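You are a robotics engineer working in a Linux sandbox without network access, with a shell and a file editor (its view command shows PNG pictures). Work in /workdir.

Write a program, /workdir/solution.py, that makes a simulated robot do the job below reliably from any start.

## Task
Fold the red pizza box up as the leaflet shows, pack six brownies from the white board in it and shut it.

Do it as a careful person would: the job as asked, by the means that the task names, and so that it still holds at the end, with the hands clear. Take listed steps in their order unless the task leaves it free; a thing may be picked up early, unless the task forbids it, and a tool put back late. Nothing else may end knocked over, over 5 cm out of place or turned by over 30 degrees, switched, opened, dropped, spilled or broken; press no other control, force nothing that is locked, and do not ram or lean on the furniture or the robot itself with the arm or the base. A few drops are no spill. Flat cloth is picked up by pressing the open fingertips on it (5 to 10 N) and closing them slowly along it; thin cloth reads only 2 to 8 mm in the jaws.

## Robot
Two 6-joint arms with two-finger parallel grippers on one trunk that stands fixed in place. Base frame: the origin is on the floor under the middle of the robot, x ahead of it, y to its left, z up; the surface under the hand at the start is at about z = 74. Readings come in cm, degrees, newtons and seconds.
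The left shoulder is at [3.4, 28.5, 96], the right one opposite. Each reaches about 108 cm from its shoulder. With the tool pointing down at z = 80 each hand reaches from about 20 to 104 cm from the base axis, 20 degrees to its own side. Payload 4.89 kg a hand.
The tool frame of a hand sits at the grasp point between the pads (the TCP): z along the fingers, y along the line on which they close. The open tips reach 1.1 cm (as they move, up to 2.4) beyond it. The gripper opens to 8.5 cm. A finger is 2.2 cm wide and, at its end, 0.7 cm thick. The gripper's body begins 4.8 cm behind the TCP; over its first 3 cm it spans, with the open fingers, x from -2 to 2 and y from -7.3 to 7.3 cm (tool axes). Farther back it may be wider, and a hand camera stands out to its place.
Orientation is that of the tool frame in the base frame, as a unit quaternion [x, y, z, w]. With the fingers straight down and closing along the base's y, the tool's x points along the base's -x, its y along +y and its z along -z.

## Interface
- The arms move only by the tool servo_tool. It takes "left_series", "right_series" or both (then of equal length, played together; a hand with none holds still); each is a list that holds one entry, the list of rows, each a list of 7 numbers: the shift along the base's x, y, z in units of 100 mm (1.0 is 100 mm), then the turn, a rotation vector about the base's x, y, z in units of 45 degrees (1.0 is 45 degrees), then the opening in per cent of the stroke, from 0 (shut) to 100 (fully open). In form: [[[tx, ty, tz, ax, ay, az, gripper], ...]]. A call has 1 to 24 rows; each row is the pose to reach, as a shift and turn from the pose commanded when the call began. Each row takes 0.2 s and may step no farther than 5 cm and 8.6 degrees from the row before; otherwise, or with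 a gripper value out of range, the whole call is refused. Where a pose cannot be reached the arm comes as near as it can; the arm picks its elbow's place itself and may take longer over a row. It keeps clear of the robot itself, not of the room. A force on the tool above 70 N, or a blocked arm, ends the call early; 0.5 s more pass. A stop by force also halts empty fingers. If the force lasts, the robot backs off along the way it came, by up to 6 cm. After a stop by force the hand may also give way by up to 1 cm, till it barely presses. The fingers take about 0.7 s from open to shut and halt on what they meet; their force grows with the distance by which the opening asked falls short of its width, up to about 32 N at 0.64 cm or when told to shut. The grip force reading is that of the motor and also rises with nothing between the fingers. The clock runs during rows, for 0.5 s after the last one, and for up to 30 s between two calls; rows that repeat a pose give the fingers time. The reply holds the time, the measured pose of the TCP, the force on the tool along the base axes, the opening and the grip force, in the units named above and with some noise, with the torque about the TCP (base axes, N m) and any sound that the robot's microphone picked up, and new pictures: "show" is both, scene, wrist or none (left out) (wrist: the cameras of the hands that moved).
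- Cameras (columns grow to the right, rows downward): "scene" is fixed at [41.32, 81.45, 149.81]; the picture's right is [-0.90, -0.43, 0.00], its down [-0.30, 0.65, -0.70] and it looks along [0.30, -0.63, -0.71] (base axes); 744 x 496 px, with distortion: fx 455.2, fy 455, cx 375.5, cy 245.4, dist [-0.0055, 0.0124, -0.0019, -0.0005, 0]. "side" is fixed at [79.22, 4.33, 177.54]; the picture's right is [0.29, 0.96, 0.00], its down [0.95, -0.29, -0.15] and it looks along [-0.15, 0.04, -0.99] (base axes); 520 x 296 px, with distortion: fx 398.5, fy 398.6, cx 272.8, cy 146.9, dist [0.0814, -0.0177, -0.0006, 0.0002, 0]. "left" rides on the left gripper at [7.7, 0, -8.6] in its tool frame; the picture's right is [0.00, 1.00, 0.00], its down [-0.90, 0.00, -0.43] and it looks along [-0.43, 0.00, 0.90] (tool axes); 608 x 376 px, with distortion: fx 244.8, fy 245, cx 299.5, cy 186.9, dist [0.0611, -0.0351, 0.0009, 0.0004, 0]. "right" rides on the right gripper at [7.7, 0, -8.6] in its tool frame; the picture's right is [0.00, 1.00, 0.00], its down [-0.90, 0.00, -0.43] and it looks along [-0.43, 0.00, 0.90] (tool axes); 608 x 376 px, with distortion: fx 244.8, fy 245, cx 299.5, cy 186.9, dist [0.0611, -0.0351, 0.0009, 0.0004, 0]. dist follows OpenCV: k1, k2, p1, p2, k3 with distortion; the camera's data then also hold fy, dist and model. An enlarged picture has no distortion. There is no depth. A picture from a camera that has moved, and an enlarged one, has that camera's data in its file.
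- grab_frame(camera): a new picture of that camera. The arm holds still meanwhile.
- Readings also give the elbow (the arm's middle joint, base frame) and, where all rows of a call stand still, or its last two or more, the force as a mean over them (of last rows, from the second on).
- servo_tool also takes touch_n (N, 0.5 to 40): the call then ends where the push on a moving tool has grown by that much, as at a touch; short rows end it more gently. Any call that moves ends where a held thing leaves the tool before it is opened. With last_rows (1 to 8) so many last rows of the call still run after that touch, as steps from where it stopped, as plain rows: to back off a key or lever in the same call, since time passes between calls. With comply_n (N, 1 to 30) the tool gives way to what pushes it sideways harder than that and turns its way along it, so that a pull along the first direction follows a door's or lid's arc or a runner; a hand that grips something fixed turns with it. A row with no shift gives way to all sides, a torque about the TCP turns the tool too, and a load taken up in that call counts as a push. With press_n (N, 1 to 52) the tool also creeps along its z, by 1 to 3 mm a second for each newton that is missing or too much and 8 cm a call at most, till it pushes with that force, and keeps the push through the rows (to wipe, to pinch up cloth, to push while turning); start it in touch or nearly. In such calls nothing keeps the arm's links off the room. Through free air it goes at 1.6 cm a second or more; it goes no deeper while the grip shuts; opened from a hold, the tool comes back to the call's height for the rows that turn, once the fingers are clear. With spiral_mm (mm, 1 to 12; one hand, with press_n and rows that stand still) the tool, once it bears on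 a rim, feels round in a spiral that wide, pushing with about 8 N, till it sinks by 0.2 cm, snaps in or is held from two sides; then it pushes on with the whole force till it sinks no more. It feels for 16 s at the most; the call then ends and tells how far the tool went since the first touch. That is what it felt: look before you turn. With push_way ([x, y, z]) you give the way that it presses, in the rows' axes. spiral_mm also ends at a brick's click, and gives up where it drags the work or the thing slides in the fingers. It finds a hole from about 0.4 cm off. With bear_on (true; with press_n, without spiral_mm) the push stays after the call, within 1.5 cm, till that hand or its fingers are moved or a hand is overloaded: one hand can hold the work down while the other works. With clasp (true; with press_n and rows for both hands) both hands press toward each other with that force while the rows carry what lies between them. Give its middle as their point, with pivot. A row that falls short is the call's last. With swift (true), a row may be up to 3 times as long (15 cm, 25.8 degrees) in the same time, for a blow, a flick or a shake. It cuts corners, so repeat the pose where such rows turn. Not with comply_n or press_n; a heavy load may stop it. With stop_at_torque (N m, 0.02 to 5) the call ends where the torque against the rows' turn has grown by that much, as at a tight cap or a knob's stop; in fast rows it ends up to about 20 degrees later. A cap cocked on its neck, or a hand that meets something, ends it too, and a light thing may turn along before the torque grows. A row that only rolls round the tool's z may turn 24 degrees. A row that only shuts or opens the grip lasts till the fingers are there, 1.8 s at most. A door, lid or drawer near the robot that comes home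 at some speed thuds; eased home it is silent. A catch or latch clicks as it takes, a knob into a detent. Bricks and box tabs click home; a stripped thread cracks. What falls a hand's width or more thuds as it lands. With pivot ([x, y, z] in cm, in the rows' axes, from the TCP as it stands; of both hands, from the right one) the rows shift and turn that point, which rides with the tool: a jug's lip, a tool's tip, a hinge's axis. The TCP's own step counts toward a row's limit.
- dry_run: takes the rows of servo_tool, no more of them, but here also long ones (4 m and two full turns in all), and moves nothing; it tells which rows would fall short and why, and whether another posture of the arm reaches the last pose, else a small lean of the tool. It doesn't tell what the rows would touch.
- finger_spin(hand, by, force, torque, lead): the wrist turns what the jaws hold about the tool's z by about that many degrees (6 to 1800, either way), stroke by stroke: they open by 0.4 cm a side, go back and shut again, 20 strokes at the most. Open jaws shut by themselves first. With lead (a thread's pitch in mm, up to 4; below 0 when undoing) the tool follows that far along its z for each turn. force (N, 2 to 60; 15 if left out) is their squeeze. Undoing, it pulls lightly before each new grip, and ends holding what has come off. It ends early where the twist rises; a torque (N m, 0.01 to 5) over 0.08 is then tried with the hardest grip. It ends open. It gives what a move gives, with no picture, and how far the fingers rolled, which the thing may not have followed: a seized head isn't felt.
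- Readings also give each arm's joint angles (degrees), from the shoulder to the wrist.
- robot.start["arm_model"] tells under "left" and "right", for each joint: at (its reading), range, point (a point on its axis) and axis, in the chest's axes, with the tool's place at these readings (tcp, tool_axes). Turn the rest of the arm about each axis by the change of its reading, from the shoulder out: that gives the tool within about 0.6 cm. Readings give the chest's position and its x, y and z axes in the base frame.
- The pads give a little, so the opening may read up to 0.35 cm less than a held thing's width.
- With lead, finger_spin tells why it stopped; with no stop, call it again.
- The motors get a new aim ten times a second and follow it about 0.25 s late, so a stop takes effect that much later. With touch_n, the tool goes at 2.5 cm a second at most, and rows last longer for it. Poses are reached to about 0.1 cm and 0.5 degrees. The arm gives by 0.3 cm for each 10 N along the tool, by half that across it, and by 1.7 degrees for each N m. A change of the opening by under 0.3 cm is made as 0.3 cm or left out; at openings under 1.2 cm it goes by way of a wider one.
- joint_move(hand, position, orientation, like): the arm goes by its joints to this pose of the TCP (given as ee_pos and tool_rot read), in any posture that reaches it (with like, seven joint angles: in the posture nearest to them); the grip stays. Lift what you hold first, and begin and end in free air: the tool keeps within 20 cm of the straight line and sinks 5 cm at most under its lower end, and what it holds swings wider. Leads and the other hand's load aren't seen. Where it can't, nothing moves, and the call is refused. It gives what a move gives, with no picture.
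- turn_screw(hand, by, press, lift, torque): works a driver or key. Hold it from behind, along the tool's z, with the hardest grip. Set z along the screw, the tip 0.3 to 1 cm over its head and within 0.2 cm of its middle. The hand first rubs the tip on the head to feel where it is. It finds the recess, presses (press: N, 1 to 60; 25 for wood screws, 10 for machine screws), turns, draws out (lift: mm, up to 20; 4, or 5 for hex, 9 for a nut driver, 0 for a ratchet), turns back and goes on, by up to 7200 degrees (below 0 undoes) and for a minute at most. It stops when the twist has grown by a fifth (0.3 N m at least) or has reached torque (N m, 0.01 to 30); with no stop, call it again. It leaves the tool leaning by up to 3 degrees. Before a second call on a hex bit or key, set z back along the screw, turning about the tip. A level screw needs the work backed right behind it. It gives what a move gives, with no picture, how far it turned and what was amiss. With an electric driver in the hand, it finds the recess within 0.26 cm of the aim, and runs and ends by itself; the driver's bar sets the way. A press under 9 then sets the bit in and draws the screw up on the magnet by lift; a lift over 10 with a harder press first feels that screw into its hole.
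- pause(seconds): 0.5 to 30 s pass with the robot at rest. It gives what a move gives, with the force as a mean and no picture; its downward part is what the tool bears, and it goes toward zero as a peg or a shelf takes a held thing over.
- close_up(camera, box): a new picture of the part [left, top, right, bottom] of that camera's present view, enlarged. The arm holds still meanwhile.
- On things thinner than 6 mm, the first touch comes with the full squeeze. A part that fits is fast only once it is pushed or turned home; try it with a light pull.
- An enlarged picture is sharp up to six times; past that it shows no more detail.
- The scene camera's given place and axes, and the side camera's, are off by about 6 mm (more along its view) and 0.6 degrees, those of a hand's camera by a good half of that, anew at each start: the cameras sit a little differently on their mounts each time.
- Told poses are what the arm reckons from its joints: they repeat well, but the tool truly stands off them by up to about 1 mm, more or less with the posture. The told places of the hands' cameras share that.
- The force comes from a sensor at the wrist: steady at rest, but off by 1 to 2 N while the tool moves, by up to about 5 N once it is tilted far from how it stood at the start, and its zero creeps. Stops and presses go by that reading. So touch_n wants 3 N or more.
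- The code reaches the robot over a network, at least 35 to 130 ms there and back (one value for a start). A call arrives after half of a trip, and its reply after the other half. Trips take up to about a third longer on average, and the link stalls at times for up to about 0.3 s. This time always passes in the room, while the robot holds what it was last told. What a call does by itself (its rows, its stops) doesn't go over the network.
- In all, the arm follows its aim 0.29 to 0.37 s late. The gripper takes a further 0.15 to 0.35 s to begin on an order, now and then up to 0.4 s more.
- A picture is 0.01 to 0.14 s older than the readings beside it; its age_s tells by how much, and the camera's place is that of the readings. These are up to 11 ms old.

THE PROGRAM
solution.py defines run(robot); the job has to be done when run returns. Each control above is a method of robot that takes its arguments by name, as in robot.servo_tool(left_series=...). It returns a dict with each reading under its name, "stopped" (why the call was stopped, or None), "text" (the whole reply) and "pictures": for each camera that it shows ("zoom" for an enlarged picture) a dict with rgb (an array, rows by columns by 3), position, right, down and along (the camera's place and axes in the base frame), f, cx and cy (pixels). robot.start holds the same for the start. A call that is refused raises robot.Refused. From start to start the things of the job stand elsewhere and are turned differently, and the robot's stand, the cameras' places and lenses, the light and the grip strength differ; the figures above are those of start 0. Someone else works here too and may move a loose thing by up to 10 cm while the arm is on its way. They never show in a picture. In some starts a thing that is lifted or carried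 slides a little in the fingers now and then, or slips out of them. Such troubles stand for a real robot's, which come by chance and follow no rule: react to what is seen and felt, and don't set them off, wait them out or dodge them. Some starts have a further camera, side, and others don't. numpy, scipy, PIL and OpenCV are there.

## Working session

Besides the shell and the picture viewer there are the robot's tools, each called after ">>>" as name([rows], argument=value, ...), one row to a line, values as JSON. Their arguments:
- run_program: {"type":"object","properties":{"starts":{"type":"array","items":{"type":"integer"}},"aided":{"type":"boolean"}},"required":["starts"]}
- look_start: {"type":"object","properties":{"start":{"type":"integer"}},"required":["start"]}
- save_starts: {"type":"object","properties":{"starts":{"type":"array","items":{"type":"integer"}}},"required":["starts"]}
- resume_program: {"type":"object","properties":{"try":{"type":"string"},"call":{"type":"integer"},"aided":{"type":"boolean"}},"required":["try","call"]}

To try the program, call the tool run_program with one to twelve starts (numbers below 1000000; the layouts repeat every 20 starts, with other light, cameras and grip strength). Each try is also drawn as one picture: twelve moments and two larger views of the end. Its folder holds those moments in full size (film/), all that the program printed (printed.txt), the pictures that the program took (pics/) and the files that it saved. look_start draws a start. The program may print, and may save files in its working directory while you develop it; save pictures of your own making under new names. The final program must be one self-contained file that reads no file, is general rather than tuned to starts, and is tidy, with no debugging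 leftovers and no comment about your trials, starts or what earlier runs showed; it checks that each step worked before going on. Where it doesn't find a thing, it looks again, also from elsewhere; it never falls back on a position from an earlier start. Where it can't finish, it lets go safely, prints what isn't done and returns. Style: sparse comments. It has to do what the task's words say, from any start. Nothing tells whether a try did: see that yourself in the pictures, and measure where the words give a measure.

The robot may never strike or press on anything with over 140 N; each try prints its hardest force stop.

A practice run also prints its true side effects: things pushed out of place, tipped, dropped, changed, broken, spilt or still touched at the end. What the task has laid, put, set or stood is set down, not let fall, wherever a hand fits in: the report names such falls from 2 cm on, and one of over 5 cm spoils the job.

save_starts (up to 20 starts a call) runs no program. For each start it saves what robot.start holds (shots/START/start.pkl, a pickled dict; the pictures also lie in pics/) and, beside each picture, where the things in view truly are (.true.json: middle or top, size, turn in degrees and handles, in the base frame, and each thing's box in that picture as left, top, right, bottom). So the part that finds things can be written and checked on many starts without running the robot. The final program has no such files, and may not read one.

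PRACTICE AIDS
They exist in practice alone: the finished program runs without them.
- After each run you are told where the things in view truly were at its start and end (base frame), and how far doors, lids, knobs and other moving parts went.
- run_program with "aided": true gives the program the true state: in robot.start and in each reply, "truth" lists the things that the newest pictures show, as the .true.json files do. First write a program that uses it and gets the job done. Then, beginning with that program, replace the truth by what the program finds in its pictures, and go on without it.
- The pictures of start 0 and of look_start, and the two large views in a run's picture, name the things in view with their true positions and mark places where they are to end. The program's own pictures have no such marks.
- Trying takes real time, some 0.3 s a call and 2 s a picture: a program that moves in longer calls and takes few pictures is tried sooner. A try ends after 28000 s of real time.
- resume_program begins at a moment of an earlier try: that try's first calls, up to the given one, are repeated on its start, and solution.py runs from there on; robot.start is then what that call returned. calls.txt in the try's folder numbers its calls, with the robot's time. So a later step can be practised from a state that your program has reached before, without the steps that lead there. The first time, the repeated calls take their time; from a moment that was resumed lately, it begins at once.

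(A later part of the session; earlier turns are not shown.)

>>> run_program(starts=[0,13,18,14,11,1], aided=true)

```text
start 0: the program ran to its end; ended at 365 s after 200 calls; force stops 0; side effects: kid tee was pushed out of place; picture: runs/040_start0/film.png
truly, at the start (base frame, cm): red pizza box middle [67.1, 21.3, 74.1], turned -17.0 degrees; brownie middle [74.1, -17.9, 76.2], turned 95.0 degrees; red pizza box inside top [67.2, 21.5, 74.3], turned -17.0 degrees; brownie middle [66.2, -19.2, 76.2], turned 105.0 degrees; brownie middle [72.7, -10.0, 76.2], turned 103.0 degrees; brownie middle [58.3, -20.6, 76.2], turned 94.0 degrees; brownie middle [64.8, -11.4, 76.2], turned 102.0 degrees; brownie middle [56.9, -12.7, 76.2], turned 97.0 degrees; red pizza box left side middle [55.6, 24.9, 74.1], turned to 0.0 degrees (shut 90.0, open 0.0); red pizza box left front ear middle [51.9, 12.7, 74.2], turned to 0.0 degrees (shut 90.0, open 0.0); red pizza box front wall middle [63.5, 9.3, 74.2], turned to 0.0 degrees (shut 90.0, open 0.0); red pizza box wall top middle [62.7, 6.7, 74.2], turned to -0.0 degrees (shut 90.0, open 0.0); red pizza box inner wall middle [61.9, 4.1, 74.2], turned to -0.0 degrees (shut 90.0, open 0.0); red pizza box left back ear middle [59.3, 36.8, 74.1], turned to 0.0 degrees (shut 90.0, open 0.0); white board middle [65.5, -15.3, 74.5], turned -80.0 degrees; red pizza box back wall middle [70.8, 33.4, 74.2], turned to 0.3 degrees (shut 90.0, open 0.0)
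truly, at the end (base frame, cm): red pizza box middle [61.2, 23.3, 74.1], turned 1.0 degrees; brownie middle [74.1, -17.9, 76.2], turned 95.0 degrees; red pizza box inside top [61.2, 23.4, 74.3], turned 1.0 degrees; brownie middle [66.2, -19.2, 76.2], turned 105.0 degrees; brownie middle [72.7, -10.0, 76.2], turned 103.0 degrees; brownie middle [58.3, -20.6, 76.2], turned 94.0 degrees; brownie middle [64.8, -11.4, 76.2], turned 102.0 degrees; brownie middle [56.9, -12.7, 76.2], turned 97.0 degrees; red pizza box inner wall middle [61.4, 9.9, 79.1], turned to 75.9 degrees (shut 90.0, open 0.0); red pizza box wall top middle [61.4, 8.8, 76.9], turned to 18.6 degrees (shut 90.0, open 0.0); red pizza box front wall middle [61.4, 11.0, 75.4], turned to 31.1 degrees (shut 90.0, open 0.0); red pizza box right front ear middle [69.1, 12.8, 77.3], turned to 74.9 degrees (shut 90.0, open 0.0); red pizza box left front ear middle [53.7, 12.5, 77.3], turned to 74.2 degrees (shut 90.0, open 0.0); red pizza box right back ear middle [68.9, 33.2, 77.2], turned to 90.4 degrees (shut 90.0, open 0.0); red pizza box left back ear middle [53.3, 32.9, 77.3], turned to 91.6 degrees (shut 90.0, open 0.0); red pizza box back wall middle [61.1, 35.8, 74.2], turned to 0.0 degrees (shut 90.0, open 0.0)
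truly, parts that move: red pizza box left side turns from 90 (shut) to 0 (open) degrees: 0 at the start, 0 to 132.2 on the way, 72.1 at the end; red pizza box left front ear turns from 90 (shut) to 0 (open) degrees: 0 at the start, 0 to 135.3 on the way, 74.2 at the end; red pizza box front wall turns from 90 (shut) to 0 (open) degrees: 0 at the start, -0.1 to 91.7 on the way, 31.1 at the end; red pizza box wall top turns from 90 (shut) to 0 (open) degrees: -0 at the start, -0.3 to 39.3 on the way, 18.6 at the end; red pizza box inner wall turns from 90 (shut) to 0 (open) degrees: -0 at the start, -0 to 128.8 on the way, 75.9 at the end; red pizza box left back ear turns from 90 (shut) to 0 (open) degrees: 0 at the start, -0.3 to 161.1 on the way, 91.6 at the end; red pizza box back wall turns from 90 (shut) to 0 (open) degrees: 0.3 at the start, -0.1 to 0.5 on the way, 0 at the end; skinning box right clip turns from 0 (shut) to 90 (open) degrees: 0 at the start, 0 to 0 on the way, 0 at the end
inner wall: the two walls did not come together
inner wall: the two walls did not come together
inner wall: the two walls did not come together
Stopped: the tabs did not click home. Not done: inner wall and tabs, wings and flap of the lid, back wall, packing six brownies, shutting the lid.

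start 13: the program ran to its end; ended at 348 s after 203 calls; force stops 0; side effects: kid tee was pushed out of place; picture: runs/040_start13/film.png
truly, at the start (base frame, cm): red pizza box middle [52.8, 15.4, 74.2], turned -17.0 degrees; brownie middle [45.3, -19.2, 76.2], turned 75.0 degrees; red pizza box inside top [52.9, 15.5, 74.3], turned -17.0 degrees; brownie middle [59.2, -30.5, 76.2], turned 73.0 degrees; brownie middle [43.6, -27.0, 76.2], turned 72.0 degrees; brownie middle [51.4, -28.7, 76.2], turned 82.0 degrees; brownie middle [53.1, -20.9, 76.2], turned 79.0 degrees; brownie middle [60.9, -22.7, 76.2], turned 80.0 degrees; leaflet middle [79.6, 7.1, 87.3], turned -93.0 degrees; red pizza box right side middle [64.4, 11.9, 74.2], turned to -0.0 degrees (shut 90.0, open 0.0); red pizza box right front ear middle [60.7, -0.3, 74.2], turned to -0.0 degrees (shut 90.0, open 0.0); red pizza box front wall middle [49.2, 3.3, 74.2], turned to 0.0 degrees (shut 90.0, open 0.0); red pizza box right back ear middle [67.9, 23.9, 74.2], turned to -0.0 degrees (shut 90.0, open 0.0); red pizza box wall top middle [48.4, 0.7, 74.2], turned to -0.0 degrees (shut 90.0, open 0.0); red pizza box inner wall middle [47.6, -1.9, 74.2], turned to -0.0 degrees (shut 90.0, open 0.0); red pizza box back wall middle [56.4, 27.4, 74.2], turned to 0.2 degrees (shut 90.0, open 0.0)
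truly, at the end (base frame, cm): red pizza box middle [46.8, 17.3, 74.1], turned -1.0 degrees; brownie middle [45.3, -19.2, 76.2], turned 75.0 degrees; red pizza box inside top [46.8, 17.5, 74.3], turned -1.0 degrees; brownie middle [59.2, -30.5, 76.2], turned 73.0 degrees; brownie middle [43.6, -27.0, 76.2], turned 72.0 degrees; brownie middle [51.4, -28.7, 76.2], turned 82.0 degrees; brownie middle [53.1, -20.9, 76.2], turned 79.0 degrees; brownie middle [60.9, -22.7, 76.2], turned 80.0 degrees; red pizza box inner wall middle [46.6, 2.5, 78.4], turned to 66.7 degrees (shut 90.0, open 0.0); red pizza box wall top middle [46.6, 2.3, 75.9], turned to 15.1 degrees (shut 90.0, open 0.0); red pizza box right front ear middle [54.5, 6.5, 77.3], turned to 72.4 degrees (shut 90.0, open 0.0); red pizza box right back ear middle [54.8, 27.0, 77.3], turned to 90.4 degrees (shut 90.0, open 0.0); red pizza box left back ear middle [39.3, 27.3, 77.2], turned to 89.6 degrees (shut 90.0, open 0.0); red pizza box left front ear middle [39.2, 6.9, 77.2], turned to 75.7 degrees (shut 90.0, open 0.0); red pizza box front wall middle [46.7, 4.9, 74.9], turned to 18.9 degrees (shut 90.0, open 0.0); red pizza box back wall middle [47.0, 29.9, 74.2], turned to 0.0 degrees (shut 90.0, open 0.0)
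truly, parts that move: red pizza box right side turns from 90 (shut) to 0 (open) degrees: -0 at the start, -0 to 130.7 on the way, 71.7 at the end; red pizza box right front ear turns from 90 (shut) to 0 (open) degrees: -0 at the start, -0 to 137 on the way, 72.4 at the end; red pizza box front wall turns from 90 (shut) to 0 (open) degrees: 0 at the start, 0 to 92.6 on the way, 18.9 at the end; red pizza box right back ear turns from 90 (shut) to 0 (open) degrees: -0 at the start, -0 to 159.8 on the way, 90.4 at the end; red pizza box wall top turns from 90 (shut) to 0 (open) degrees: -0 at the start, -0 to 37 on the way, 15.1 at the end; red pizza box inner wall turns from 90 (shut) to 0 (open) degrees: -0 at the start, -0 to 124.6 on the way, 66.7 at the end; red pizza box back wall turns from 90 (shut) to 0 (open) degrees: 0.2 at the start, -0.1 to 0.6 on the way, 0 at the end; skinning box front clip turns from 0 (shut) to 90 (open) degrees: 0 at the start, 0 to 0 on the way, 0 at the end
inner: the edge slipped off the finger
inner wall: the two walls did not come together
inner wall: the two walls did not come together
inner wall: the two walls did not come together
Stopped: the tabs did not click home. Not done: inner wall and tabs, wings and flap of the lid, back wall, packing six brownies, shutting the lid.

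start 18: the program ran to its end; ended at 345 s after 201 calls; force stops 2, the hardest at 70 N; side effects: none; picture: runs/040_start18/film.png
truly, at the start (base frame, cm): red pizza box middle [48.3, 31.7, 74.1], turned -7.0 degrees; brownie middle [46.2, -1.1, 76.2], turned -178.0 degrees; red pizza box inside top [48.3, 31.9, 74.3], turned -7.0 degrees; brownie middle [47.9, -17.0, 76.2], turned -179.0 degrees; brownie middle [47.1, -9.1, 76.2], turned -169.0 degrees; brownie middle [39.1, -9.9, 76.2], turned -172.0 degrees; brownie middle [38.3, -2.0, 76.2], turned -171.0 degrees; brownie middle [40.0, -17.9, 76.2], turned -176.0 degrees; leaflet middle [74.7, 23.6, 87.3], turned -90.0 degrees; red pizza box right side middle [60.3, 30.3, 74.1], turned to 0.0 degrees (shut 90.0, open 0.0); tea towel middle [75.5, -17.1, 76.0], its own corners [[76.9, -31.7, 74.1], [81.7, -18.0, 74.1], [70.2, -5.9, 74.1], [70.5, -16.1, 76.4]], 21% lying open; red pizza box right back ear middle [61.7, 42.8, 74.1], turned to 0.0 degrees (shut 90.0, open 0.0); red pizza box right front ear middle [58.8, 17.7, 74.1], turned to -0.0 degrees (shut 90.0, open 0.0); skinning box left clip middle [57.3, -32.5, 74.6], turned to 0.0 degrees (shut 0.0, open 90.0); second window handle middle [92.9, 40.6, 122.7], turned to 0.0 degrees (shut 0.0, open 90.0); yellow t-shirt middle [75.4, 59.7, 77.1], its own corners (two of the hem, then the upper outer ends) [[78.6, 60.8, 74.9], [76.0, 61.5, 74.1], [69.6, 68.3, 74.1], [78.1, 49.7, 74.2]], the middle of its top edge [71.0, 58.0, 74.2], 21% lying open
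truly, at the end (base frame, cm): red pizza box middle [44.9, 31.8, 74.1], turned 0.0 degrees; brownie middle [46.2, -1.1, 76.2], turned -178.0 degrees; red pizza box inside top [44.9, 32.0, 74.3], turned 0.0 degrees; brownie middle [47.9, -17.0, 76.2], turned -179.0 degrees; brownie middle [47.1, -9.1, 76.2], turned -169.0 degrees; brownie middle [39.1, -9.9, 76.2], turned -172.0 degrees; brownie middle [38.3, -2.0, 76.2], turned -171.0 degrees; brownie middle [40.0, -17.9, 76.2], turned -176.0 degrees; red pizza box inner wall middle [44.8, 17.2, 78.2], turned to 77.0 degrees (shut 90.0, open 0.0); red pizza box wall top middle [44.8, 16.8, 75.8], turned to 11.8 degrees (shut 90.0, open 0.0); red pizza box left front ear middle [36.8, 21.3, 77.5], turned to 76.0 degrees (shut 90.0, open 0.0); red pizza box right front ear middle [52.7, 21.2, 77.4], turned to 75.4 degrees (shut 90.0, open 0.0); red pizza box left back ear middle [36.8, 41.7, 77.4], turned to 90.1 degrees (shut 90.0, open 0.0); red pizza box right back ear middle [52.9, 41.6, 77.3], turned to 89.7 degrees (shut 90.0, open 0.0); red pizza box front wall middle [44.8, 19.3, 74.9], turned to 17.8 degrees (shut 90.0, open 0.0); red pizza box back wall middle [45.0, 44.4, 74.2], turned to 0.0 degrees (shut 90.0, open 0.0)
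truly, parts that move: red pizza box right side turns from 90 (shut) to 0 (open) degrees: 0 at the start, 0 to 127.2 on the way, 69.5 at the end; red pizza box right back ear turns from 90 (shut) to 0 (open) degrees: 0 at the start, 0 to 158.1 on the way, 89.7 at the end; red pizza box right front ear turns from 90 (shut) to 0 (open) degrees: -0 at the start, -0 to 135.2 on the way, 75.4 at the end; skinning box left clip turns from 0 (shut) to 90 (open) degrees: 0 at the start, 0 to 0 on the way, 0 at the end; second window handle turns from 0 (shut) to 90 (open) degrees: 0 at the start, 0 to 0 on the way, 0 at the end; skinning box front clip turns from 0 (shut) to 90 (open) degrees: 0 at the start, 0 to 0 on the way, 0 at the end; red pizza box left side turns from 90 (shut) to 0 (open) degrees: 0 at the start, 0 to 132.5 on the way, 65.5 at the end; red pizza box front wall turns from 90 (shut) to 0 (open) degrees: -0 at the start, -0 to 91.9 on the way, 17.8 at the end
near wall: stopped in row 11 (left hand): the force on the tool passed its limit at 70 N (the readings are from after the stop); the commanded pose is now the measured one
far wall: stopped in row 3 (left hand): the force on the tool passed its limit at 70 N (the readings are from after the stop); the commanded pose is now the measured one
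inner wall: the two walls did not come together
inner wall: the two walls did not come together
inner wall: the two walls did not come together
Stopped: the tabs did not click home. Not done: inner wall and tabs, wings and flap of the lid, back wall, packing six brownies, shutting the lid.

start 14: the program ran to its end; ended at 307 s after 179 calls; force stops 0; side effects: none; picture: runs/040_start14/film.png
truly, at the start (base frame, cm): red pizza box middle [46.1, 23.0, 74.1], turned 10.0 degrees; brownie middle [42.5, -22.5, 76.2], turned -1.0 degrees; red pizza box inside top [46.1, 23.1, 74.3], turned 10.0 degrees; brownie middle [50.5, -22.1, 76.2], turned 6.0 degrees; brownie middle [41.7, -6.5, 76.2], turned -2.0 degrees; brownie middle [50.1, -14.1, 76.2], turned 5.0 degrees; brownie middle [42.1, -14.5, 76.2], turned 8.0 degrees; brownie middle [49.7, -6.1, 76.2], turned 1.0 degrees; leaflet middle [74.4, 18.4, 87.3], turned -90.0 degrees; red pizza box right side middle [58.0, 25.1, 74.1], turned to 0.0 degrees (shut 90.0, open 0.0); skinning box front clip middle [47.0, -30.1, 74.6], turned to 0.0 degrees (shut 0.0, open 90.0); skinning box left clip middle [57.3, -37.5, 74.6], turned to 0.0 degrees (shut 0.0, open 90.0); skinning box lid middle [47.0, -37.5, 75.7], turned -180.0 degrees; red pizza box right front ear middle [60.2, 12.5, 74.1], turned to -0.0 degrees (shut 90.0, open 0.0); red pizza box right back ear middle [55.8, 37.4, 74.1], turned to 0.0 degrees (shut 90.0, open 0.0); white board middle [46.1, -14.3, 74.5], turned -177.0 degrees
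truly, at the end (base frame, cm): red pizza box middle [45.6, 29.1, 74.1], turned 0.0 degrees; brownie middle [42.5, -22.5, 76.2], turned -1.0 degrees; red pizza box inside top [45.6, 29.3, 74.3], turned 0.0 degrees; brownie middle [50.5, -22.1, 76.2], turned 6.0 degrees; brownie middle [41.7, -6.5, 76.2], turned -2.0 degrees; brownie middle [50.1, -14.1, 76.2], turned 5.0 degrees; brownie middle [42.1, -14.5, 76.2], turned 8.0 degrees; brownie middle [49.7, -6.1, 76.2], turned 1.0 degrees; red pizza box inner wall middle [45.7, 14.1, 78.7], turned to 64.9 degrees (shut 90.0, open 0.0); red pizza box wall top middle [45.7, 14.2, 76.1], turned to 7.1 degrees (shut 90.0, open 0.0); red pizza box right front ear middle [53.4, 18.6, 77.3], turned to 74.8 degrees (shut 90.0, open 0.0); red pizza box left front ear middle [37.8, 18.5, 77.4], turned to 75.2 degrees (shut 90.0, open 0.0); red pizza box left back ear middle [37.6, 38.9, 77.3], turned to 90.0 degrees (shut 90.0, open 0.0); red pizza box front wall middle [45.7, 16.7, 75.1], turned to 22.2 degrees (shut 90.0, open 0.0); red pizza box right back ear middle [53.4, 38.9, 77.3], turned to 90.6 degrees (shut 90.0, open 0.0); red pizza box back wall middle [45.5, 41.7, 74.2], turned to 0.0 degrees (shut 90.0, open 0.0)
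truly, parts that move: red pizza box right side turns from 90 (shut) to 0 (open) degrees: 0 at the start, 0 to 131.5 on the way, 71.5 at the end; skinning box front clip turns from 0 (shut) to 90 (open) degrees: 0 at the start, 0 to 0 on the way, 0 at the end; skinning box left clip turns from 0 (shut) to 90 (open) degrees: 0 at the start, 0 to 0 on the way, 0 at the end; red pizza box right front ear turns from 90 (shut) to 0 (open) degrees: -0 at the start, -0 to 135.9 on the way, 74.8 at the end; red pizza box right back ear turns from 90 (shut) to 0 (open) degrees: 0 at the start, 0 to 159.5 on the way, 90.6 at the end; red pizza box back wall turns from 90 (shut) to 0 (open) degrees: -0 at the start, -0 to 0.4 on the way, 0 at the end; red pizza box left side turns from 90 (shut) to 0 (open) degrees: 0 at the start, 0 to 131.5 on the way, 69.2 at the end; red pizza box left back ear turns from 90 (shut) to 0 (open) degrees: 0 at the start, 0 to 156.9 on the way, 90 at the end
inner wall: the two walls did not come together
inner wall: the two walls did not come together
inner wall: the two walls did not come together
Stopped: the tabs did not click home. Not done: inner wall and tabs, wings and flap of the lid, back wall, packing six brownies, shutting the lid.

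start 11: the program ran to its end; ended at 328 s after 189 calls; force stops 1, the hardest at 70 N; side effects: none; picture: runs/040_start11/film.png
truly, at the start (base frame, cm): red pizza box middle [62.8, 26.2, 74.1], turned -5.0 degrees; brownie middle [57.7, -6.5, 76.2], turned 89.0 degrees; red pizza box inside top [62.8, 26.4, 74.3], turned -5.0 degrees; brownie middle [57.7, -14.5, 76.2], turned 86.0 degrees; brownie middle [65.7, -6.5, 76.2], turned 93.0 degrees; brownie middle [65.7, -14.5, 76.2], turned 96.0 degrees; brownie middle [73.7, -14.4, 76.2], turned 87.0 degrees; brownie middle [73.7, -6.4, 76.2], turned 94.0 degrees; skinning box front clip middle [67.0, -30.1, 74.6], turned to 0.0 degrees (shut 0.0, open 90.0); skinning box right clip middle [56.7, -37.5, 74.6], turned to 0.0 degrees (shut 0.0, open 90.0); skinning box lid middle [67.0, -37.5, 75.7], turned -180.0 degrees; red pizza box left front ear middle [49.8, 14.4, 74.1], turned to -0.0 degrees (shut 90.0, open 0.0); red pizza box left side middle [50.8, 27.1, 74.1], turned to 0.0 degrees (shut 90.0, open 0.0); skinning box back clip middle [67.0, -44.8, 74.6], turned to 0.0 degrees (shut 0.0, open 90.0); red pizza box front wall middle [61.8, 13.6, 74.1], turned to -0.0 degrees (shut 90.0, open 0.0); red pizza box wall top middle [61.6, 10.9, 74.1], turned to -0.0 degrees (shut 90.0, open 0.0)
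truly, at the end (base frame, cm): red pizza box middle [61.6, 27.4, 74.1], turned 0.0 degrees; brownie middle [57.7, -6.5, 76.2], turned 89.0 degrees; red pizza box inside top [61.6, 27.5, 74.3], turned 0.0 degrees; brownie middle [57.7, -14.5, 76.2], turned 86.0 degrees; brownie middle [65.7, -6.5, 76.2], turned 93.0 degrees; brownie middle [65.7, -14.5, 76.2], turned 96.0 degrees; brownie middle [73.7, -14.4, 76.2], turned 87.0 degrees; brownie middle [73.7, -6.4, 76.2], turned 94.0 degrees; red pizza box inner wall middle [61.7, 12.9, 78.3], turned to 71.3 degrees (shut 90.0, open 0.0); red pizza box wall top middle [61.7, 12.4, 75.9], turned to 19.2 degrees (shut 90.0, open 0.0); red pizza box right front ear middle [69.3, 16.9, 77.3], turned to 76.1 degrees (shut 90.0, open 0.0); red pizza box left front ear middle [54.0, 16.8, 77.3], turned to 75.0 degrees (shut 90.0, open 0.0); red pizza box right back ear middle [69.4, 37.2, 77.3], turned to 89.9 degrees (shut 90.0, open 0.0); red pizza box left back ear middle [53.8, 37.2, 77.2], turned to 90.0 degrees (shut 90.0, open 0.0); red pizza box front wall middle [61.7, 14.9, 74.9], turned to 18.0 degrees (shut 90.0, open 0.0); red pizza box back wall middle [61.5, 40.0, 74.2], turned to 0.0 degrees (shut 90.0, open 0.0)
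truly, parts that move: skinning box front clip turns from 0 (shut) to 90 (open) degrees: 0 at the start, 0 to 0 on the way, 0 at the end; skinning box right clip turns from 0 (shut) to 90 (open) degrees: 0 at the start, 0 to 0 on the way, 0 at the end; red pizza box left front ear turns from 90 (shut) to 0 (open) degrees: -0 at the start, -0.5 to 136.8 on the way, 75 at the end; red pizza box left side turns from 90 (shut) to 0 (open) degrees: 0 at the start, -0.1 to 131.9 on the way, 72.9 at the end; skinning box back clip turns from 0 (shut) to 90 (open) degrees: 0 at the start, 0 to 0 on the way, 0 at the end; red pizza box front wall turns from 90 (shut) to 0 (open) degrees: -0 at the start, -0 to 91.6 on the way, 18 at the end; red pizza box wall top turns from 90 (shut) to 0 (open) degrees: -0 at the start, -0 to 44.3 on the way, 19.2 at the end; red pizza box left back ear turns from 90 (shut) to 0 (open) degrees: 0 at the start, 0 to 158.7 on the way, 90 at the end
near wall: stopped in row 10 (right hand): the force on the tool passed its limit at 70 N (the readings are from after the stop); the commanded pose is now the measured one
inner wall: the two walls did not come together
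inner wall: the two walls did not come together
inner wall: the two walls did not come together
Stopped: the tabs did not click home. Not done: inner wall and tabs, wings and flap of the lid, back wall, packing six brownies, shutting the lid.

start 1: the program ran to its end; ended at 316 s after 181 calls; force stops 0; side effects: none; picture: runs/040_start1/film.png
truly, at the start (base frame, cm): red pizza box middle [56.5, 30.4, 74.1], turned -3.0 degrees; brownie middle [69.3, -5.4, 76.2], turned 85.0 degrees; red pizza box inside top [56.5, 30.6, 74.3], turned -3.0 degrees; brownie middle [53.5, -3.2, 76.2], turned 80.0 degrees; brownie middle [52.4, -11.1, 76.2], turned 77.0 degrees; brownie middle [68.2, -13.3, 76.2], turned 78.0 degrees; brownie middle [60.3, -12.2, 76.2], turned 87.0 degrees; brownie middle [61.4, -4.3, 76.2], turned 84.0 degrees; leaflet middle [85.3, 25.2, 87.3], turned -95.0 degrees; skinning box front clip middle [57.0, -25.1, 74.6], turned to 0.0 degrees (shut 0.0, open 90.0); white board middle [60.9, -8.3, 74.5], turned -98.0 degrees; red pizza box right back ear middle [69.2, 42.2, 74.1], turned to 0.0 degrees (shut 90.0, open 0.0); red pizza box right side middle [68.6, 29.7, 74.1], turned to 0.0 degrees (shut 90.0, open 0.0); skinning box lid middle [57.0, -32.5, 75.7], turned -180.0 degrees; red pizza box back wall middle [57.2, 43.0, 74.1], turned to -0.0 degrees (shut 90.0, open 0.0); skinning box right clip middle [46.7, -32.5, 74.6], turned to 0.0 degrees (shut 0.0, open 90.0)
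truly, at the end (base frame, cm): red pizza box middle [52.7, 31.0, 74.1], turned 1.0 degrees; brownie middle [69.3, -5.4, 76.2], turned 85.0 degrees; red pizza box inside top [52.7, 31.1, 74.3], turned 1.0 degrees; brownie middle [53.5, -3.2, 76.2], turned 80.0 degrees; brownie middle [52.4, -11.1, 76.2], turned 77.0 degrees; brownie middle [68.2, -13.3, 76.2], turned 78.0 degrees; brownie middle [60.3, -12.2, 76.2], turned 87.0 degrees; brownie middle [61.4, -4.3, 76.2], turned 84.0 degrees; red pizza box inner wall middle [52.9, 15.9, 78.7], turned to 68.0 degrees (shut 90.0, open 0.0); red pizza box wall top middle [52.9, 16.1, 76.2], turned to 3.3 degrees (shut 90.0, open 0.0); red pizza box right front ear middle [60.6, 20.4, 77.3], turned to 74.5 degrees (shut 90.0, open 0.0); red pizza box left front ear middle [45.0, 20.3, 77.4], turned to 75.3 degrees (shut 90.0, open 0.0); red pizza box front wall middle [52.8, 18.6, 75.1], turned to 22.7 degrees (shut 90.0, open 0.0); red pizza box left back ear middle [44.7, 40.7, 77.3], turned to 90.9 degrees (shut 90.0, open 0.0); red pizza box right back ear middle [60.5, 40.8, 77.3], turned to 90.5 degrees (shut 90.0, open 0.0); red pizza box back wall middle [52.6, 43.5, 74.2], turned to 0.0 degrees (shut 90.0, open 0.0)
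truly, parts that move: skinning box front clip turns from 0 (shut) to 90 (open) degrees: 0 at the start, 0 to 0 on the way, 0 at the end; red pizza box right back ear turns from 90 (shut) to 0 (open) degrees: 0 at the start, 0 to 159.2 on the way, 90.5 at the end; red pizza box right side turns from 90 (shut) to 0 (open) degrees: 0 at the start, 0 to 130.8 on the way, 71.2 at the end; red pizza box back wall turns from 90 (shut) to 0 (open) degrees: -0 at the start, -0.1 to 0.4 on the way, 0 at the end; skinning box right clip turns from 0 (shut) to 90 (open) degrees: 0 at the start, 0 to 0 on the way, 0 at the end; second window handle turns from 0 (shut) to 90 (open) degrees: 0 at the start, 0 to 0 on the way, 0 at the end; red pizza box left side turns from 90 (shut) to 0 (open) degrees: 0 at the start, 0 to 133.2 on the way, 70 at the end; red pizza box left front ear turns from 90 (shut) to 0 (open) degrees: -0 at the start, -0 to 137.4 on the way, 75.3 at the end
inner wall: the two walls did not come together
inner wall: the two walls did not come together
inner wall: the two walls did not come together
Stopped: the tabs did not click home. Not done: inner wall and tabs, wings and flap of the lid, back wall, packing six brownies, shutting the lid.
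```

```bash
cd /workdir; cut -c1-150 runs/040_start1/log.txt | sed -n 1,75p; echo; grep -E " (roll|taken|pinched|front up) " runs/034_start7/log.txt runs/034_start31/log.txt runs/034_start4/log.txt| cut -c1-150
```

```text
4 look#1 l [56.24 30.46] -3.0 q=223/249=0.90 d=0.07 err=[-0.26  0.06] -0.0 
    survey None None
6 look#3 l [56.26 30.47] -3.0 q=231/246=0.94 d=0.06 err=[-0.24  0.07] -0.0 
    survey [60.85 -8.55 74.8 ] 1.74
10 look#5 l [56.34 30.52] -3.0 q=243/270=0.90 d=0.05 err=[-0.16  0.12] -0.0 
13 look#7 l [56.46 30.53] -3.0 q=218/256=0.85 d=0.05 err=[-0.04  0.13] -0.0 
16 look#9 l [56.68 30.66] -3.1 q=164/195=0.84 d=0.07 err=[0.18 0.26] -0.1 
16 look#9 l [56.56 30.39] -3.3 q=1247/1314=0.95 d=0.04 err=[ 0.06 -0.01] -0.3 
    rise 741.96 60.24
    edge 40.0
20 look#11 l [56.59 30.23] -3.3 q=137/162=0.85 d=0.07 err=[ 0.09 -0.17] -0.3 
26 bear r tip=[-0.05 -3.53  0.78] F=[-0.4  2.1 41.4] op=3.12 gf=5.2 oF=[-0.  0.  0.] 
26 look#12 l [56.57 30.28] -3.3 q=127/162=0.78 d=0.07 err=[ 0.07 -0.12] -0.3 
28 look#13 l [56.51 30.29] -3.3 q=183/235=0.78 d=0.05 err=[ 0.01 -0.11] -0.3 
    hidden 0
34 card l tip=[-8.75  1.05  0.3 ] F=[0.2 0.  1.7] op=0.0 gf=21.3 oF=[-1.  2. 41.] stopped in row 5 (left hand): the force on the tool changed 
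37 table l tip=[-15.03   0.93   0.01] F=[-4.6 -1.   7.8] op=0.0 gf=22.1 oF=[-2.  4. 43.] 
38 edge l tip=[-14.89   0.94   0.01] F=[-15.1   0.7  10.4] op=0.0 gf=21.4 oF=[-1.  4. 42.] 
41 risen l tip=[-13.81   0.96   2.14] F=[-16.    2.6   0.6] op=0.0 gf=21.7 oF=[ 3.  2. 42.] 
    felt -0.72 15
47 peak l tip=[-7.31  0.96  2.75] F=[-5.   0.3  0.2] op=0.0 gf=22.2 oF=[ 3.  1. 40.] 
56 look#14 l [56.89 30.15] -3.8 q=107/141=0.76 d=0.08 err=[-0.01 -0.15] 0.2 NW=77/77
62 wall held l tip=[-10.03   4.     2.4 ] F=[-1.3 -1.7 -0.8] op=0.29 gf=22.5 oF=[ 3.  0. 40.] 
72 look#15 l [53.05 26.91] -0.4 q=125/150=0.83 d=0.08 err=[ 0.05 -0.19] -0.4 
73 look#16 l [53.05 26.9 ] -0.4 q=133/150=0.89 d=0.07 err=[ 0.05 -0.2 ] -0.4 
80 bear r tip=[-0.09 -3.58  0.73] F=[-1.3  1.  41.8] op=3.2 gf=6.8 oF=[-0. -1. -0.] 
80 look#17 l [53.03 26.93] -0.4 q=122/150=0.81 d=0.08 err=[ 0.03 -0.17] -0.4 
85 card l tip=[8.71 1.05 0.28] F=[1.1 0.1 1.6] op=0.0 gf=20.6 oF=[-1.  0. 41.] stopped in row 6 (left hand): the force on the tool changed 
88 table l tip=[15.08  0.98  0.  ] F=[ 2.3 -0.5  2.6] op=0.0 gf=20.7 oF=[-1.  1. 42.] 
89 edge l tip=[14.86  1.    0.  ] F=[16.1 -0.1  0.3] op=0.0 gf=20.6 oF=[-3.  1. 42.] 
92 risen l tip=[13.85  1.04  2.5 ] F=[14.9  0.3  4.6] op=0.0 gf=20.7 oF=[-3.  0. 42.] 
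    felt -0.45 15
98 peak l tip=[7.7  1.   2.83] F=[ 5.2 -1.4  2.5] op=0.0 gf=21.0 oF=[-3.  0. 42.] 
108 look#18 l [52.93 26.94] -0.1 q=110/144=0.76 d=0.09 err=[ 0.03 -0.06] -0.1 FW=76/76
117 ear l tip=[7.86 6.36 2.41] F=[-0.3  0.2  0. ] op=0.0 gf=21.9 oF=[-3.  0. 42.] 
120 look#19 l [52.95 26.92] -0.1 q=133/155=0.86 d=0.09 err=[ 0.05 -0.08] -0.1 FBE=92/91
129 ear l tip=[-7.8   6.41  2.36] F=[ 0.8 -0.2  0.3] op=0.0 gf=21.4 oF=[-2. -0. 42.] 
132 look#20 l [52.98 26.91] -0.1 q=146/171=0.85 d=0.08 err=[ 0.08 -0.09] -0.1 NBE=91/92
141 look#21 r [52.92 26.9 ] -0.1 q=112/123=0.91 d=0.06 err=[0.02 0.  ] -0.1 
146 bear l tip=[-0.07  6.46  0.57] F=[ 4.7 -6.5 35.3] op=3.2 gf=8.2 oF=[ 0. -0.  0.] 
146 look#22 r [52.93 26.91] -0.1 q=108/124=0.87 d=0.07 err=[0.03 0.01] -0.1 
154 ear r tip=[ 6.42 -7.83  2.39] F=[ 0.  -1.5  0.4] op=0.0 gf=19.5 oF=[ 4. -6. 35.] 
157 look#23 r [52.84 26.92] -0.0 q=108/128=0.84 d=0.07 err=[-0.06  0.02] -0.0 FFE=74/75
164 ear r tip=[-6.43 -7.85  2.35] F=[ 0.9 -1.6  0.5] op=0.0 gf=21.7 oF=[ 4. -5. 36.] 
167 look#24 r [52.9  26.96] -0.0 q=126/147=0.86 d=0.06 err=[ 0.   -0.04] -0.0 NFE=74/75 NBE=97/92
171 card r tip=[  0.04 -14.3    0.33] F=[ 0.6 -0.4  0.7] op=0.0 gf=20.9 oF=[ 4. -5. 36.] stopped in row 5 (right hand): the force on the tool changed
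174 table r tip=[  0.   -20.9   -0.01] F=[-0.2 -3.9  4.9] op=0.0 gf=20.6 oF=[ 4. -4. 35.] 
175 edge r tip=[  0.01 -20.67   0.01] F=[ -0.7 -14.2   6.1] op=0.0 gf=20.9 oF=[ 4. -3. 35.] 
177 edge r tip=[  0.01 -20.59   0.02] F=[  0.9 -16.5   6.2] op=0.0 gf=21.0 oF=[ 3. -1. 35.] 
180 risen r tip=[ -0.02 -19.53   2.46] F=[ -0.5 -17.2   4.1] op=0.0 gf=21.0 oF=[ 2.  5. 34.] 
    felt -0.76 15
184 look#25 r [52.91 27.25] -0.1 q=126/144=0.88 d=0.09 err=[ 0.01 -0.05] -0.1 inner=35/35
189 pinched r tip=[ -0.   -16.     2.68] F=[-0.6 -4.5  0.6] op=0.29 gf=22.0 oF=[ 2.  3. 35.] 
193 front up r tip=[-0.01 -9.71  7.43] F=[-1.  -4.9 -3.6] op=0.33 gf=21.9 oF=[ 2.  3. 35.] 
197 look#26 r [52.86 27.16] -0.1 q=105/149=0.70 d=0.09 err=[-0.04 -0.04] -0.1 front=45/45
204 roll r tip=[-3.46 -7.14  7.11] F=[ 0.9 -1.7  9.4] op=0.0 gf=16.9 oF=[ 2.  3. 35.] 
209 taken l tip=[ 5.04 -5.81  6.89] F=[-1.7  5.4 19.1] op=0.0 gf=17.0 oF=[ 1. -2. -1.] 
    [1] taken: inner=74 top=6 NFE=92 front=88 FFE=94 FW=75 NW=76 FBE=91 ([52.9, 27.2, 74.1], 0.0, 0)
216 roll l tip=[ 5.12 -7.55  3.41] F=[ 3.1  7.2 10.9] op=0.0 gf=17.1 oF=[-1. -4. -0.] 
    [2] roll: NFE=90 inner=106 FFE=90 front=89 top=15 FW=82 NW=82 FBE=91 ([54.0, 26.3, 74.1], -8.0, 0)
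220 pinched r tip=[-4.92 -9.92  2.55] F=[ 1.  -0.4 -0.9] op=4.12 gf=24.5 oF=[2. 1. 0.] 
  !! inner wall: the two walls did not come together
226 look#27 r [52.95 25.61] 0.5 q=118/148=0.80 d=0.08 err=[-0.05 -0.09] -0.5 front=44/50 top=47/4 inner=30/69
230 look#28 r [52.97 25.63] 0.5 q=131/146=0.90 d=0.08 err=[-0.03 -0.07] -0.5 front=45/50 top=44/4 inner=32/69
236 bear l tip=[-0.05  6.48  0.57] F=[ 3.8 -3.5 29.9] op=3.16 gf=6.7 oF=[ 0. -0. -0.] 
236 look#29 r [52.99 25.61] 0.5 q=126/146=0.86 d=0.08 err=[-0.01 -0.09] -0.5 top=41/4 inner=35/69
242 roll r tip=[-3.5  -7.17  7.3 ] F=[ 0.4 -0.2 13.2] op=0.0 gf=17.1 oF=[ 4. -3. 30.] 
248 taken l tip=[ 5.   -5.98  6.16] F=[ 2.3  0.5 -0.1] op=0.0 gf=21.0 oF=[ 1. -3.  1.] 
    [3] taken: inner=87 top=6 NFE=82 FFE=82 front=68 FW=74 NW=74 FBE=91 ([53.0, 25.8, 74.1], 1.0, 0)
255 roll l tip=[ 4.96 -7.74  2.92] F=[2.3 1.4 0. ] op=0.0 gf=21.7 oF=[ 1. -1. -0.] 
    [4] roll: NFE=75 FFE=55 front=18 inner=69 top=4 FW=76 NW=74 FBE=91 ([54.0, 30.5, 74.2], -4.0, 0)
259 pinched r tip=[-5.02 -9.92  2.56] F=[ 0.4 -1.1  0.6] op=0.29 gf=22.1 oF=[ 2.  1. -0.] 
  !! inner wall: the two walls did not come together
266 look#30 r [53.1  30.88] 0.1 q=112/162=0.69 d=0.09 err=[-0.   -0.12] 0.1 front=11/19 top=49/3 inner=30/68 FW=83/74 FFE=78/59
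270 look#31 r [53.09 30.94] 0.2 q=111/154=0.72 d=0.08 err=[-0.01 -0.06] 0.2 top=45/3 inner=26/68

runs/034_start7/log.txt:162 pinched r tip=[ -0.03 -15.72   2.62] F=[0.4 2.  0.6] op=0.28 gf=23.2 oF=[-1.  3. 29.] 
runs/034_start7/log.txt:165 front up r tip=[-0.01 -9.37  7.38] F=[ 2.4 -6.3 -3.4] op=0.28 gf=23.4 oF=[-1.  2. 30.] 
runs/034_start7/log.txt:176 roll r tip=[-3.48 -7.09  7.01] F=[ 0.9  0.8 10.5] op=0.0 gf=18.0 oF=[-0.  1. 29.] 
runs/034_start7/log.txt:181 taken l tip=[ 5.03 -5.85  6.74] F=[-2.2  4.5 14.5] op=0.0 gf=17.4 oF=[ 2. -0.  1.] 
runs/034_start7/log.txt:187 roll l tip=[ 5.43 -7.15  4.82] F=[-0.1 16.9 43.7] op=0.0 gf=18.3 oF=[ 1. -6. -1.] 
runs/034_start7/log.txt:192 pinched r tip=[-4.96 -9.86  2.6 ] F=[ 0.8 -0.6  0.3] op=2.57 gf=21.7 oF=[-0.  0.  0.] 
runs/034_start7/log.txt:194 pinched r tip=[-4.99 -9.85  2.54] F=[ 0.5  0.2 -0.8] op=1.24 gf=17.5 oF=[0. 0. 0.] 
runs/034_start31/log.txt:159 pinched r tip=[  0.01 -15.69   2.72] F=[ 0.4 -2.5  0.4] op=0.27 gf=20.9 oF=[ 0.  1. 29.] 
runs/034_start31/log.txt:162 front up r tip=[-0.02 -9.35  7.31] F=[-1.8 -5.5 -2.6] op=0.27 gf=21.0 oF=[ 0.  1. 29.] 
runs/034_start31/log.txt:173 roll r tip=[-3.43 -7.26  7.04] F=[1.1 0.1 9.7] op=0.0 gf=16.7 oF=[ 0.  1. 29.] 
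runs/034_start31/log.txt:178 taken l tip=[ 5.11 -5.8   6.86] F=[-2.9  2.4 17.6] op=0.0 gf=15.9 oF=[ 2. -0.  0.] 
runs/034_start31/log.txt:184 roll l tip=[ 5.18 -7.53  3.5 ] F=[-0.9  4.8 12.8] op=0.0 gf=20.5 oF=[ 0. -3.  0.] 
runs/034_start31/log.txt:190 pinched r tip=[-5.04 -9.86  2.56] F=[ 1.2 -0.5  0.1] op=2.93 gf=23.1 oF=[-1. -1.  0.] 
runs/034_start31/log.txt:192 pinched r tip=[-5.06 -9.85  2.49] F=[ 1.1 -0.3 -0.3] op=1.63 gf=13.3 oF=[-1. -0.  1.] 
runs/034_start4/log.txt:160 pinched r tip=[  0.07 -15.79   2.67] F=[-2.  -2.7  1.4] op=0.28 gf=29.7 oF=[-2.  3. 31.] 
runs/034_start4/log.txt:164 front up r tip=[ 0.05 -9.43  7.37] F=[ 2.8 -5.6 -3.1] op=0.28 gf=29.8 oF=[-2.  3. 31.] 
runs/034_start4/log.txt:175 roll r tip=[-3.41 -7.2   7.04] F=[-2.8  1.3 10. ] op=0.0 gf=24.7 oF=[-2.  3. 30.] 
runs/034_start4/log.txt:179 taken l tip=[ 5.05 -5.82  6.92] F=[-4.7  5.6 19.3] op=0.0 gf=24.7 oF=[-1.  1.  1.] 
runs/034_start4/log.txt:186 roll l tip=[ 5.45 -7.09  4.83] F=[-0.9 17.1 38.7] op=0.0 gf=25.1 oF=[-1. -6.  0.] 
runs/034_start4/log.txt:190 pinched r tip=[-4.98 -9.87  2.58] F=[-0.6 -0.6  1.2] op=2.52 gf=28.1 oF=[-0.  0. -0.] 
runs/034_start4/log.txt:192 pinched r tip=[-4.95 -9.87  2.57] F=[-1.   0.2 -0.3] op=1.0 gf=22.7 oF=[-1. -0. -0.] 
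```

```bash
cd /workdir && ls runs/040_start1/*.jpg runs/034_start7/*.jpg | head -60; cat show.sh; cat mont.py
```

```text
runs/034_start7/s01_start.jpg
runs/034_start7/s02_held.jpg
runs/034_start7/s03_side.jpg
runs/034_start7/s04_squared.jpg
runs/034_start7/s05_sides.jpg
runs/034_start7/s06_back_ears.jpg
runs/034_start7/s07_swapped.jpg
runs/034_start7/s08_ears.jpg
runs/034_start7/s09_raised.jpg
runs/034_start7/s10_dragged.jpg
runs/034_start7/s11_wings.jpg
runs/034_start7/s12_lid_up.jpg
runs/034_start7/s13_board.jpg
runs/034_start7/s14_board.jpg
runs/034_start7/s15_packed.jpg
runs/034_start7/s16_behind_wings.jpg
runs/034_start7/s17_caught.jpg
runs/034_start7/s18_squeezed.jpg
runs/034_start7/s19_carried.jpg
runs/034_start7/s20_carried.jpg
runs/034_start7/s21_carried.jpg
runs/034_start7/s22_let_go.jpg
runs/034_start7/s23_over.jpg
runs/034_start7/s24_lid_down.jpg
runs/034_start7/s25_lid_down.jpg
runs/034_start7/s26_pressed.jpg
runs/034_start7/s27_lid_free.jpg
runs/034_start7/s28_shut.jpg
runs/034_start7/s29_end.jpg
runs/040_start1/s01_taken.jpg
runs/040_start1/s02_roll.jpg
runs/040_start1/s03_taken.jpg
runs/040_start1/s04_roll.jpg
runs/040_start1/s05_taken.jpg
runs/040_start1/s06_roll.jpg
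runs/040_start1/s07_end.jpg
#!/bin/bash
cd /workdir; d=${D:-$(ls -d runs/*/ | tail -1)}; date; echo $d; cut -c1-220 $d/log.txt; ls $d/s*.jpg >/dev/null 2>&1 && python3 mont.py v/a.png ${1:-5} ${2:-0.5} $d/s*.jpg
import sys, cv2, numpy as np
def mont(ims, cols, out, scale=1.0, labels=None):
    ims=[cv2.resize(i,None,fx=scale,fy=scale,interpolation=cv2.INTER_AREA if scale<1 else cv2.INTER_CUBIC) if scale!=1 else i.copy() for i in ims]
    h=max(i.shape[0] for i in ims); w=max(i.shape[1] for i in ims)
    rows=(len(ims)+cols-1)//cols
    M=np.zeros((rows*h,cols*w,3),np.uint8)
    for k,i in enumerate(ims):
        if i.ndim==2: i=cv2.cvtColor(i,cv2.COLOR_GRAY2BGR)
        if labels: cv2.putText(i,str(labels[k]),(4,16),cv2.FONT_HERSHEY_SIMPLEX,0.55,(0,0,0),3); cv2.putText(i,str(labels[k]),(4,16),cv2.FONT_HERSHEY_SIMPLEX,0.55,(0,255,255),1)
        M[(k//cols)*h:(k//cols)*h+i.shape[0],(k%cols)*w:(k%cols)*w+i.shape[1]]=i
    cv2.imwrite(out,M)
if __name__=='__main__':
    out=sys.argv[1]; cols=int(sys.argv[2]); sc=float(sys.argv[3]); fs=sys.argv[4:]
    mont([cv2.imread(f) for f in fs],cols,out,sc,[f.split('/')[-1][:-4] if 'shots' not in f else f.split('/')[1] for f in fs])
```

```bash
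cd /workdir && for s in 0 13 18 14 11; do echo == $s; grep -E " (roll|taken|pinched) |\] (roll|taken)" runs/040_start$s/log.txt | sed -n 2,8p | cut -c1-150; done; python3 mont.py /tmp/a.png 4 0.55 runs/040_start{1,0,18,14}/s0{1,2}*.jpg runs/040_start{11,13}/s0{1,2}*.jpg
```

```text
== 0
253 roll r tip=[-3.48 -7.22  6.96] F=[-0.7 -1.5  8.8] op=0.0 gf=22.1 oF=[-0.  3. 35.] 
259 taken l tip=[ 5.16 -5.79  6.86] F=[-2.1  7.6 17.5] op=0.0 gf=22.0 oF=[-0. -1.  0.] 
    [1] taken: inner=72 top=7 NFE=96 front=89 FFE=97 FW=75 NW=75 FBE=91 ([63.0, 19.5, 74.1], 0.0, 0)
265 roll l tip=[ 5.53 -7.12  4.68] F=[ 0.5 18.5 37.3] op=0.0 gf=22.1 oF=[-0. -7.  0.] 
    [2] roll: NFE=99 inner=94 FFE=102 top=8 front=92 FW=82 NW=81 FBE=91 ([64.1, 18.5, 74.1], -9.0, 0)
270 pinched r tip=[-4.91 -9.87  2.6 ] F=[ 0.5 -1.4  0. ] op=2.64 gf=25.8 oF=[-1.  2. -1.] 
291 roll r tip=[-3.53 -7.3   6.61] F=[-0.4 -1.3  0.5] op=0.0 gf=24.8 oF=[-0. -3. 30.] 
== 13
247 roll r tip=[-3.45 -7.24  6.95] F=[-0.4 -0.7  9.7] op=0.0 gf=23.7 oF=[ 0.  3. 37.] 
252 taken l tip=[ 5.07 -5.88  6.58] F=[ 0.6  3.  10.3] op=0.0 gf=24.0 oF=[-1. -2. -1.] 
    [1] taken: inner=70 top=10 NFE=100 front=92 FFE=102 FW=76 NW=76 FBE=91 ([48.1, 11.1, 74.1], 0.0, 0)
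258 roll l tip=[ 5.41 -7.1   4.74] F=[-1.  19.2 40.5] op=0.0 gf=24.6 oF=[ 0. -6. -2.] 
    [2] roll: NFE=98 inner=95 FFE=100 front=92 top=7 NW=81 FW=82 FBE=91 ([49.2, 10.6, 74.1], -8.0, 0)
264 pinched r tip=[-5.05 -9.88  2.56] F=[-0.4 -0.3 -1.2] op=2.91 gf=28.3 oF=[ 1. -1. -2.] 
283 roll r tip=[-3.53 -7.27  6.62] F=[-0.2 -0.6 -0.4] op=0.0 gf=24.4 oF=[ 1. -7. 29.] 
== 18
233 roll r tip=[-3.42 -7.21  7.07] F=[-1.9  1.3 11. ] op=0.0 gf=19.9 oF=[ 1.  3. 34.] 
238 taken l tip=[ 5.05 -5.75  6.81] F=[-3.5  6.6 17.9] op=0.0 gf=19.9 oF=[ 0. -0. -0.] 
    [1] taken: inner=72 top=6 NFE=99 front=92 FFE=103 FW=74 NW=76 FBE=90 ([46.4, 27.9, 74.1], 0.0, 0)
244 roll l tip=[ 5.48 -6.94  5.03] F=[-0.6 21.4 52.8] op=0.0 gf=20.0 oF=[-0. -6. -1.] 
    [2] roll: NFE=99 inner=91 FFE=105 front=92 top=8 NW=80 FW=81 FBE=90 ([47.5, 27.2, 74.1], -6.0, 0)
250 pinched r tip=[-4.97 -9.9   2.52] F=[ 0.   0.5 -0.8] op=3.96 gf=23.4 oF=[0. 0. 1.] 
271 roll r tip=[-3.48 -7.09  7.54] F=[-0.9  4.  18.5] op=0.0 gf=20.0 oF=[ 2. -5. 30.] 
== 14
198 roll r tip=[-3.56 -7.2   7.03] F=[-0.6 -0.3 12.5] op=0.0 gf=18.8 oF=[ 2.  3. 37.] 
203 taken l tip=[ 5.05 -5.85  6.91] F=[-2.8  5.9 19.2] op=0.0 gf=19.0 oF=[-0. -1.  2.] 
    [1] taken: inner=76 top=5 NFE=93 front=87 FFE=92 FW=75 NW=75 FBE=91 ([46.3, 23.5, 74.1], 0.0, 0)
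209 roll l tip=[ 5.12 -7.56  3.34] F=[1.5 6.1 8.7] op=0.0 gf=19.3 oF=[-2. -4.  1.] 
    [2] roll: NFE=90 inner=109 FFE=90 front=90 top=14 FW=82 NW=82 FBE=91 ([47.5, 22.7, 74.1], -8.0, 0)
213 pinched r tip=[-4.94 -9.88  2.55] F=[-0.3  0.  -0.6] op=4.03 gf=23.4 oF=[ 2.  1. -1.] 
233 roll r tip=[-3.53 -7.14  7.31] F=[-1.6  1.7 17.3] op=0.0 gf=19.0 oF=[ 2. -4. 28.] 
== 11
217 roll r tip=[-3.5  -7.16  7.08] F=[-1.6 -0.5 11.7] op=0.0 gf=22.8 oF=[ 0.  3. 35.] 
222 taken l tip=[ 5.06 -5.88  6.65] F=[-2.8  3.3 12.3] op=0.0 gf=22.5 oF=[-1. -1.  1.] 
    [1] taken: inner=71 top=9 NFE=96 front=89 FFE=97 FW=75 NW=76 FBE=90 ([62.9, 23.3, 74.1], 0.0, 0)
228 roll l tip=[ 5.44 -7.02  4.57] F=[-0.2 17.9 35.9] op=0.0 gf=22.9 oF=[-1. -5.  1.] 
    [2] roll: NFE=99 inner=94 FFE=100 top=8 front=92 FW=82 NW=81 FBE=90 ([64.0, 22.5, 74.1], -7.0, 0)
235 pinched r tip=[-5.03 -9.91  2.68] F=[ 0.4 -0.5  0.7] op=2.83 gf=29.1 oF=[-0.  0.  0.] 
256 roll r tip=[-3.52 -7.3   6.64] F=[-1.5 -1.   0.6] op=0.0 gf=26.4 oF=[ 3. -4. 29.] 
```

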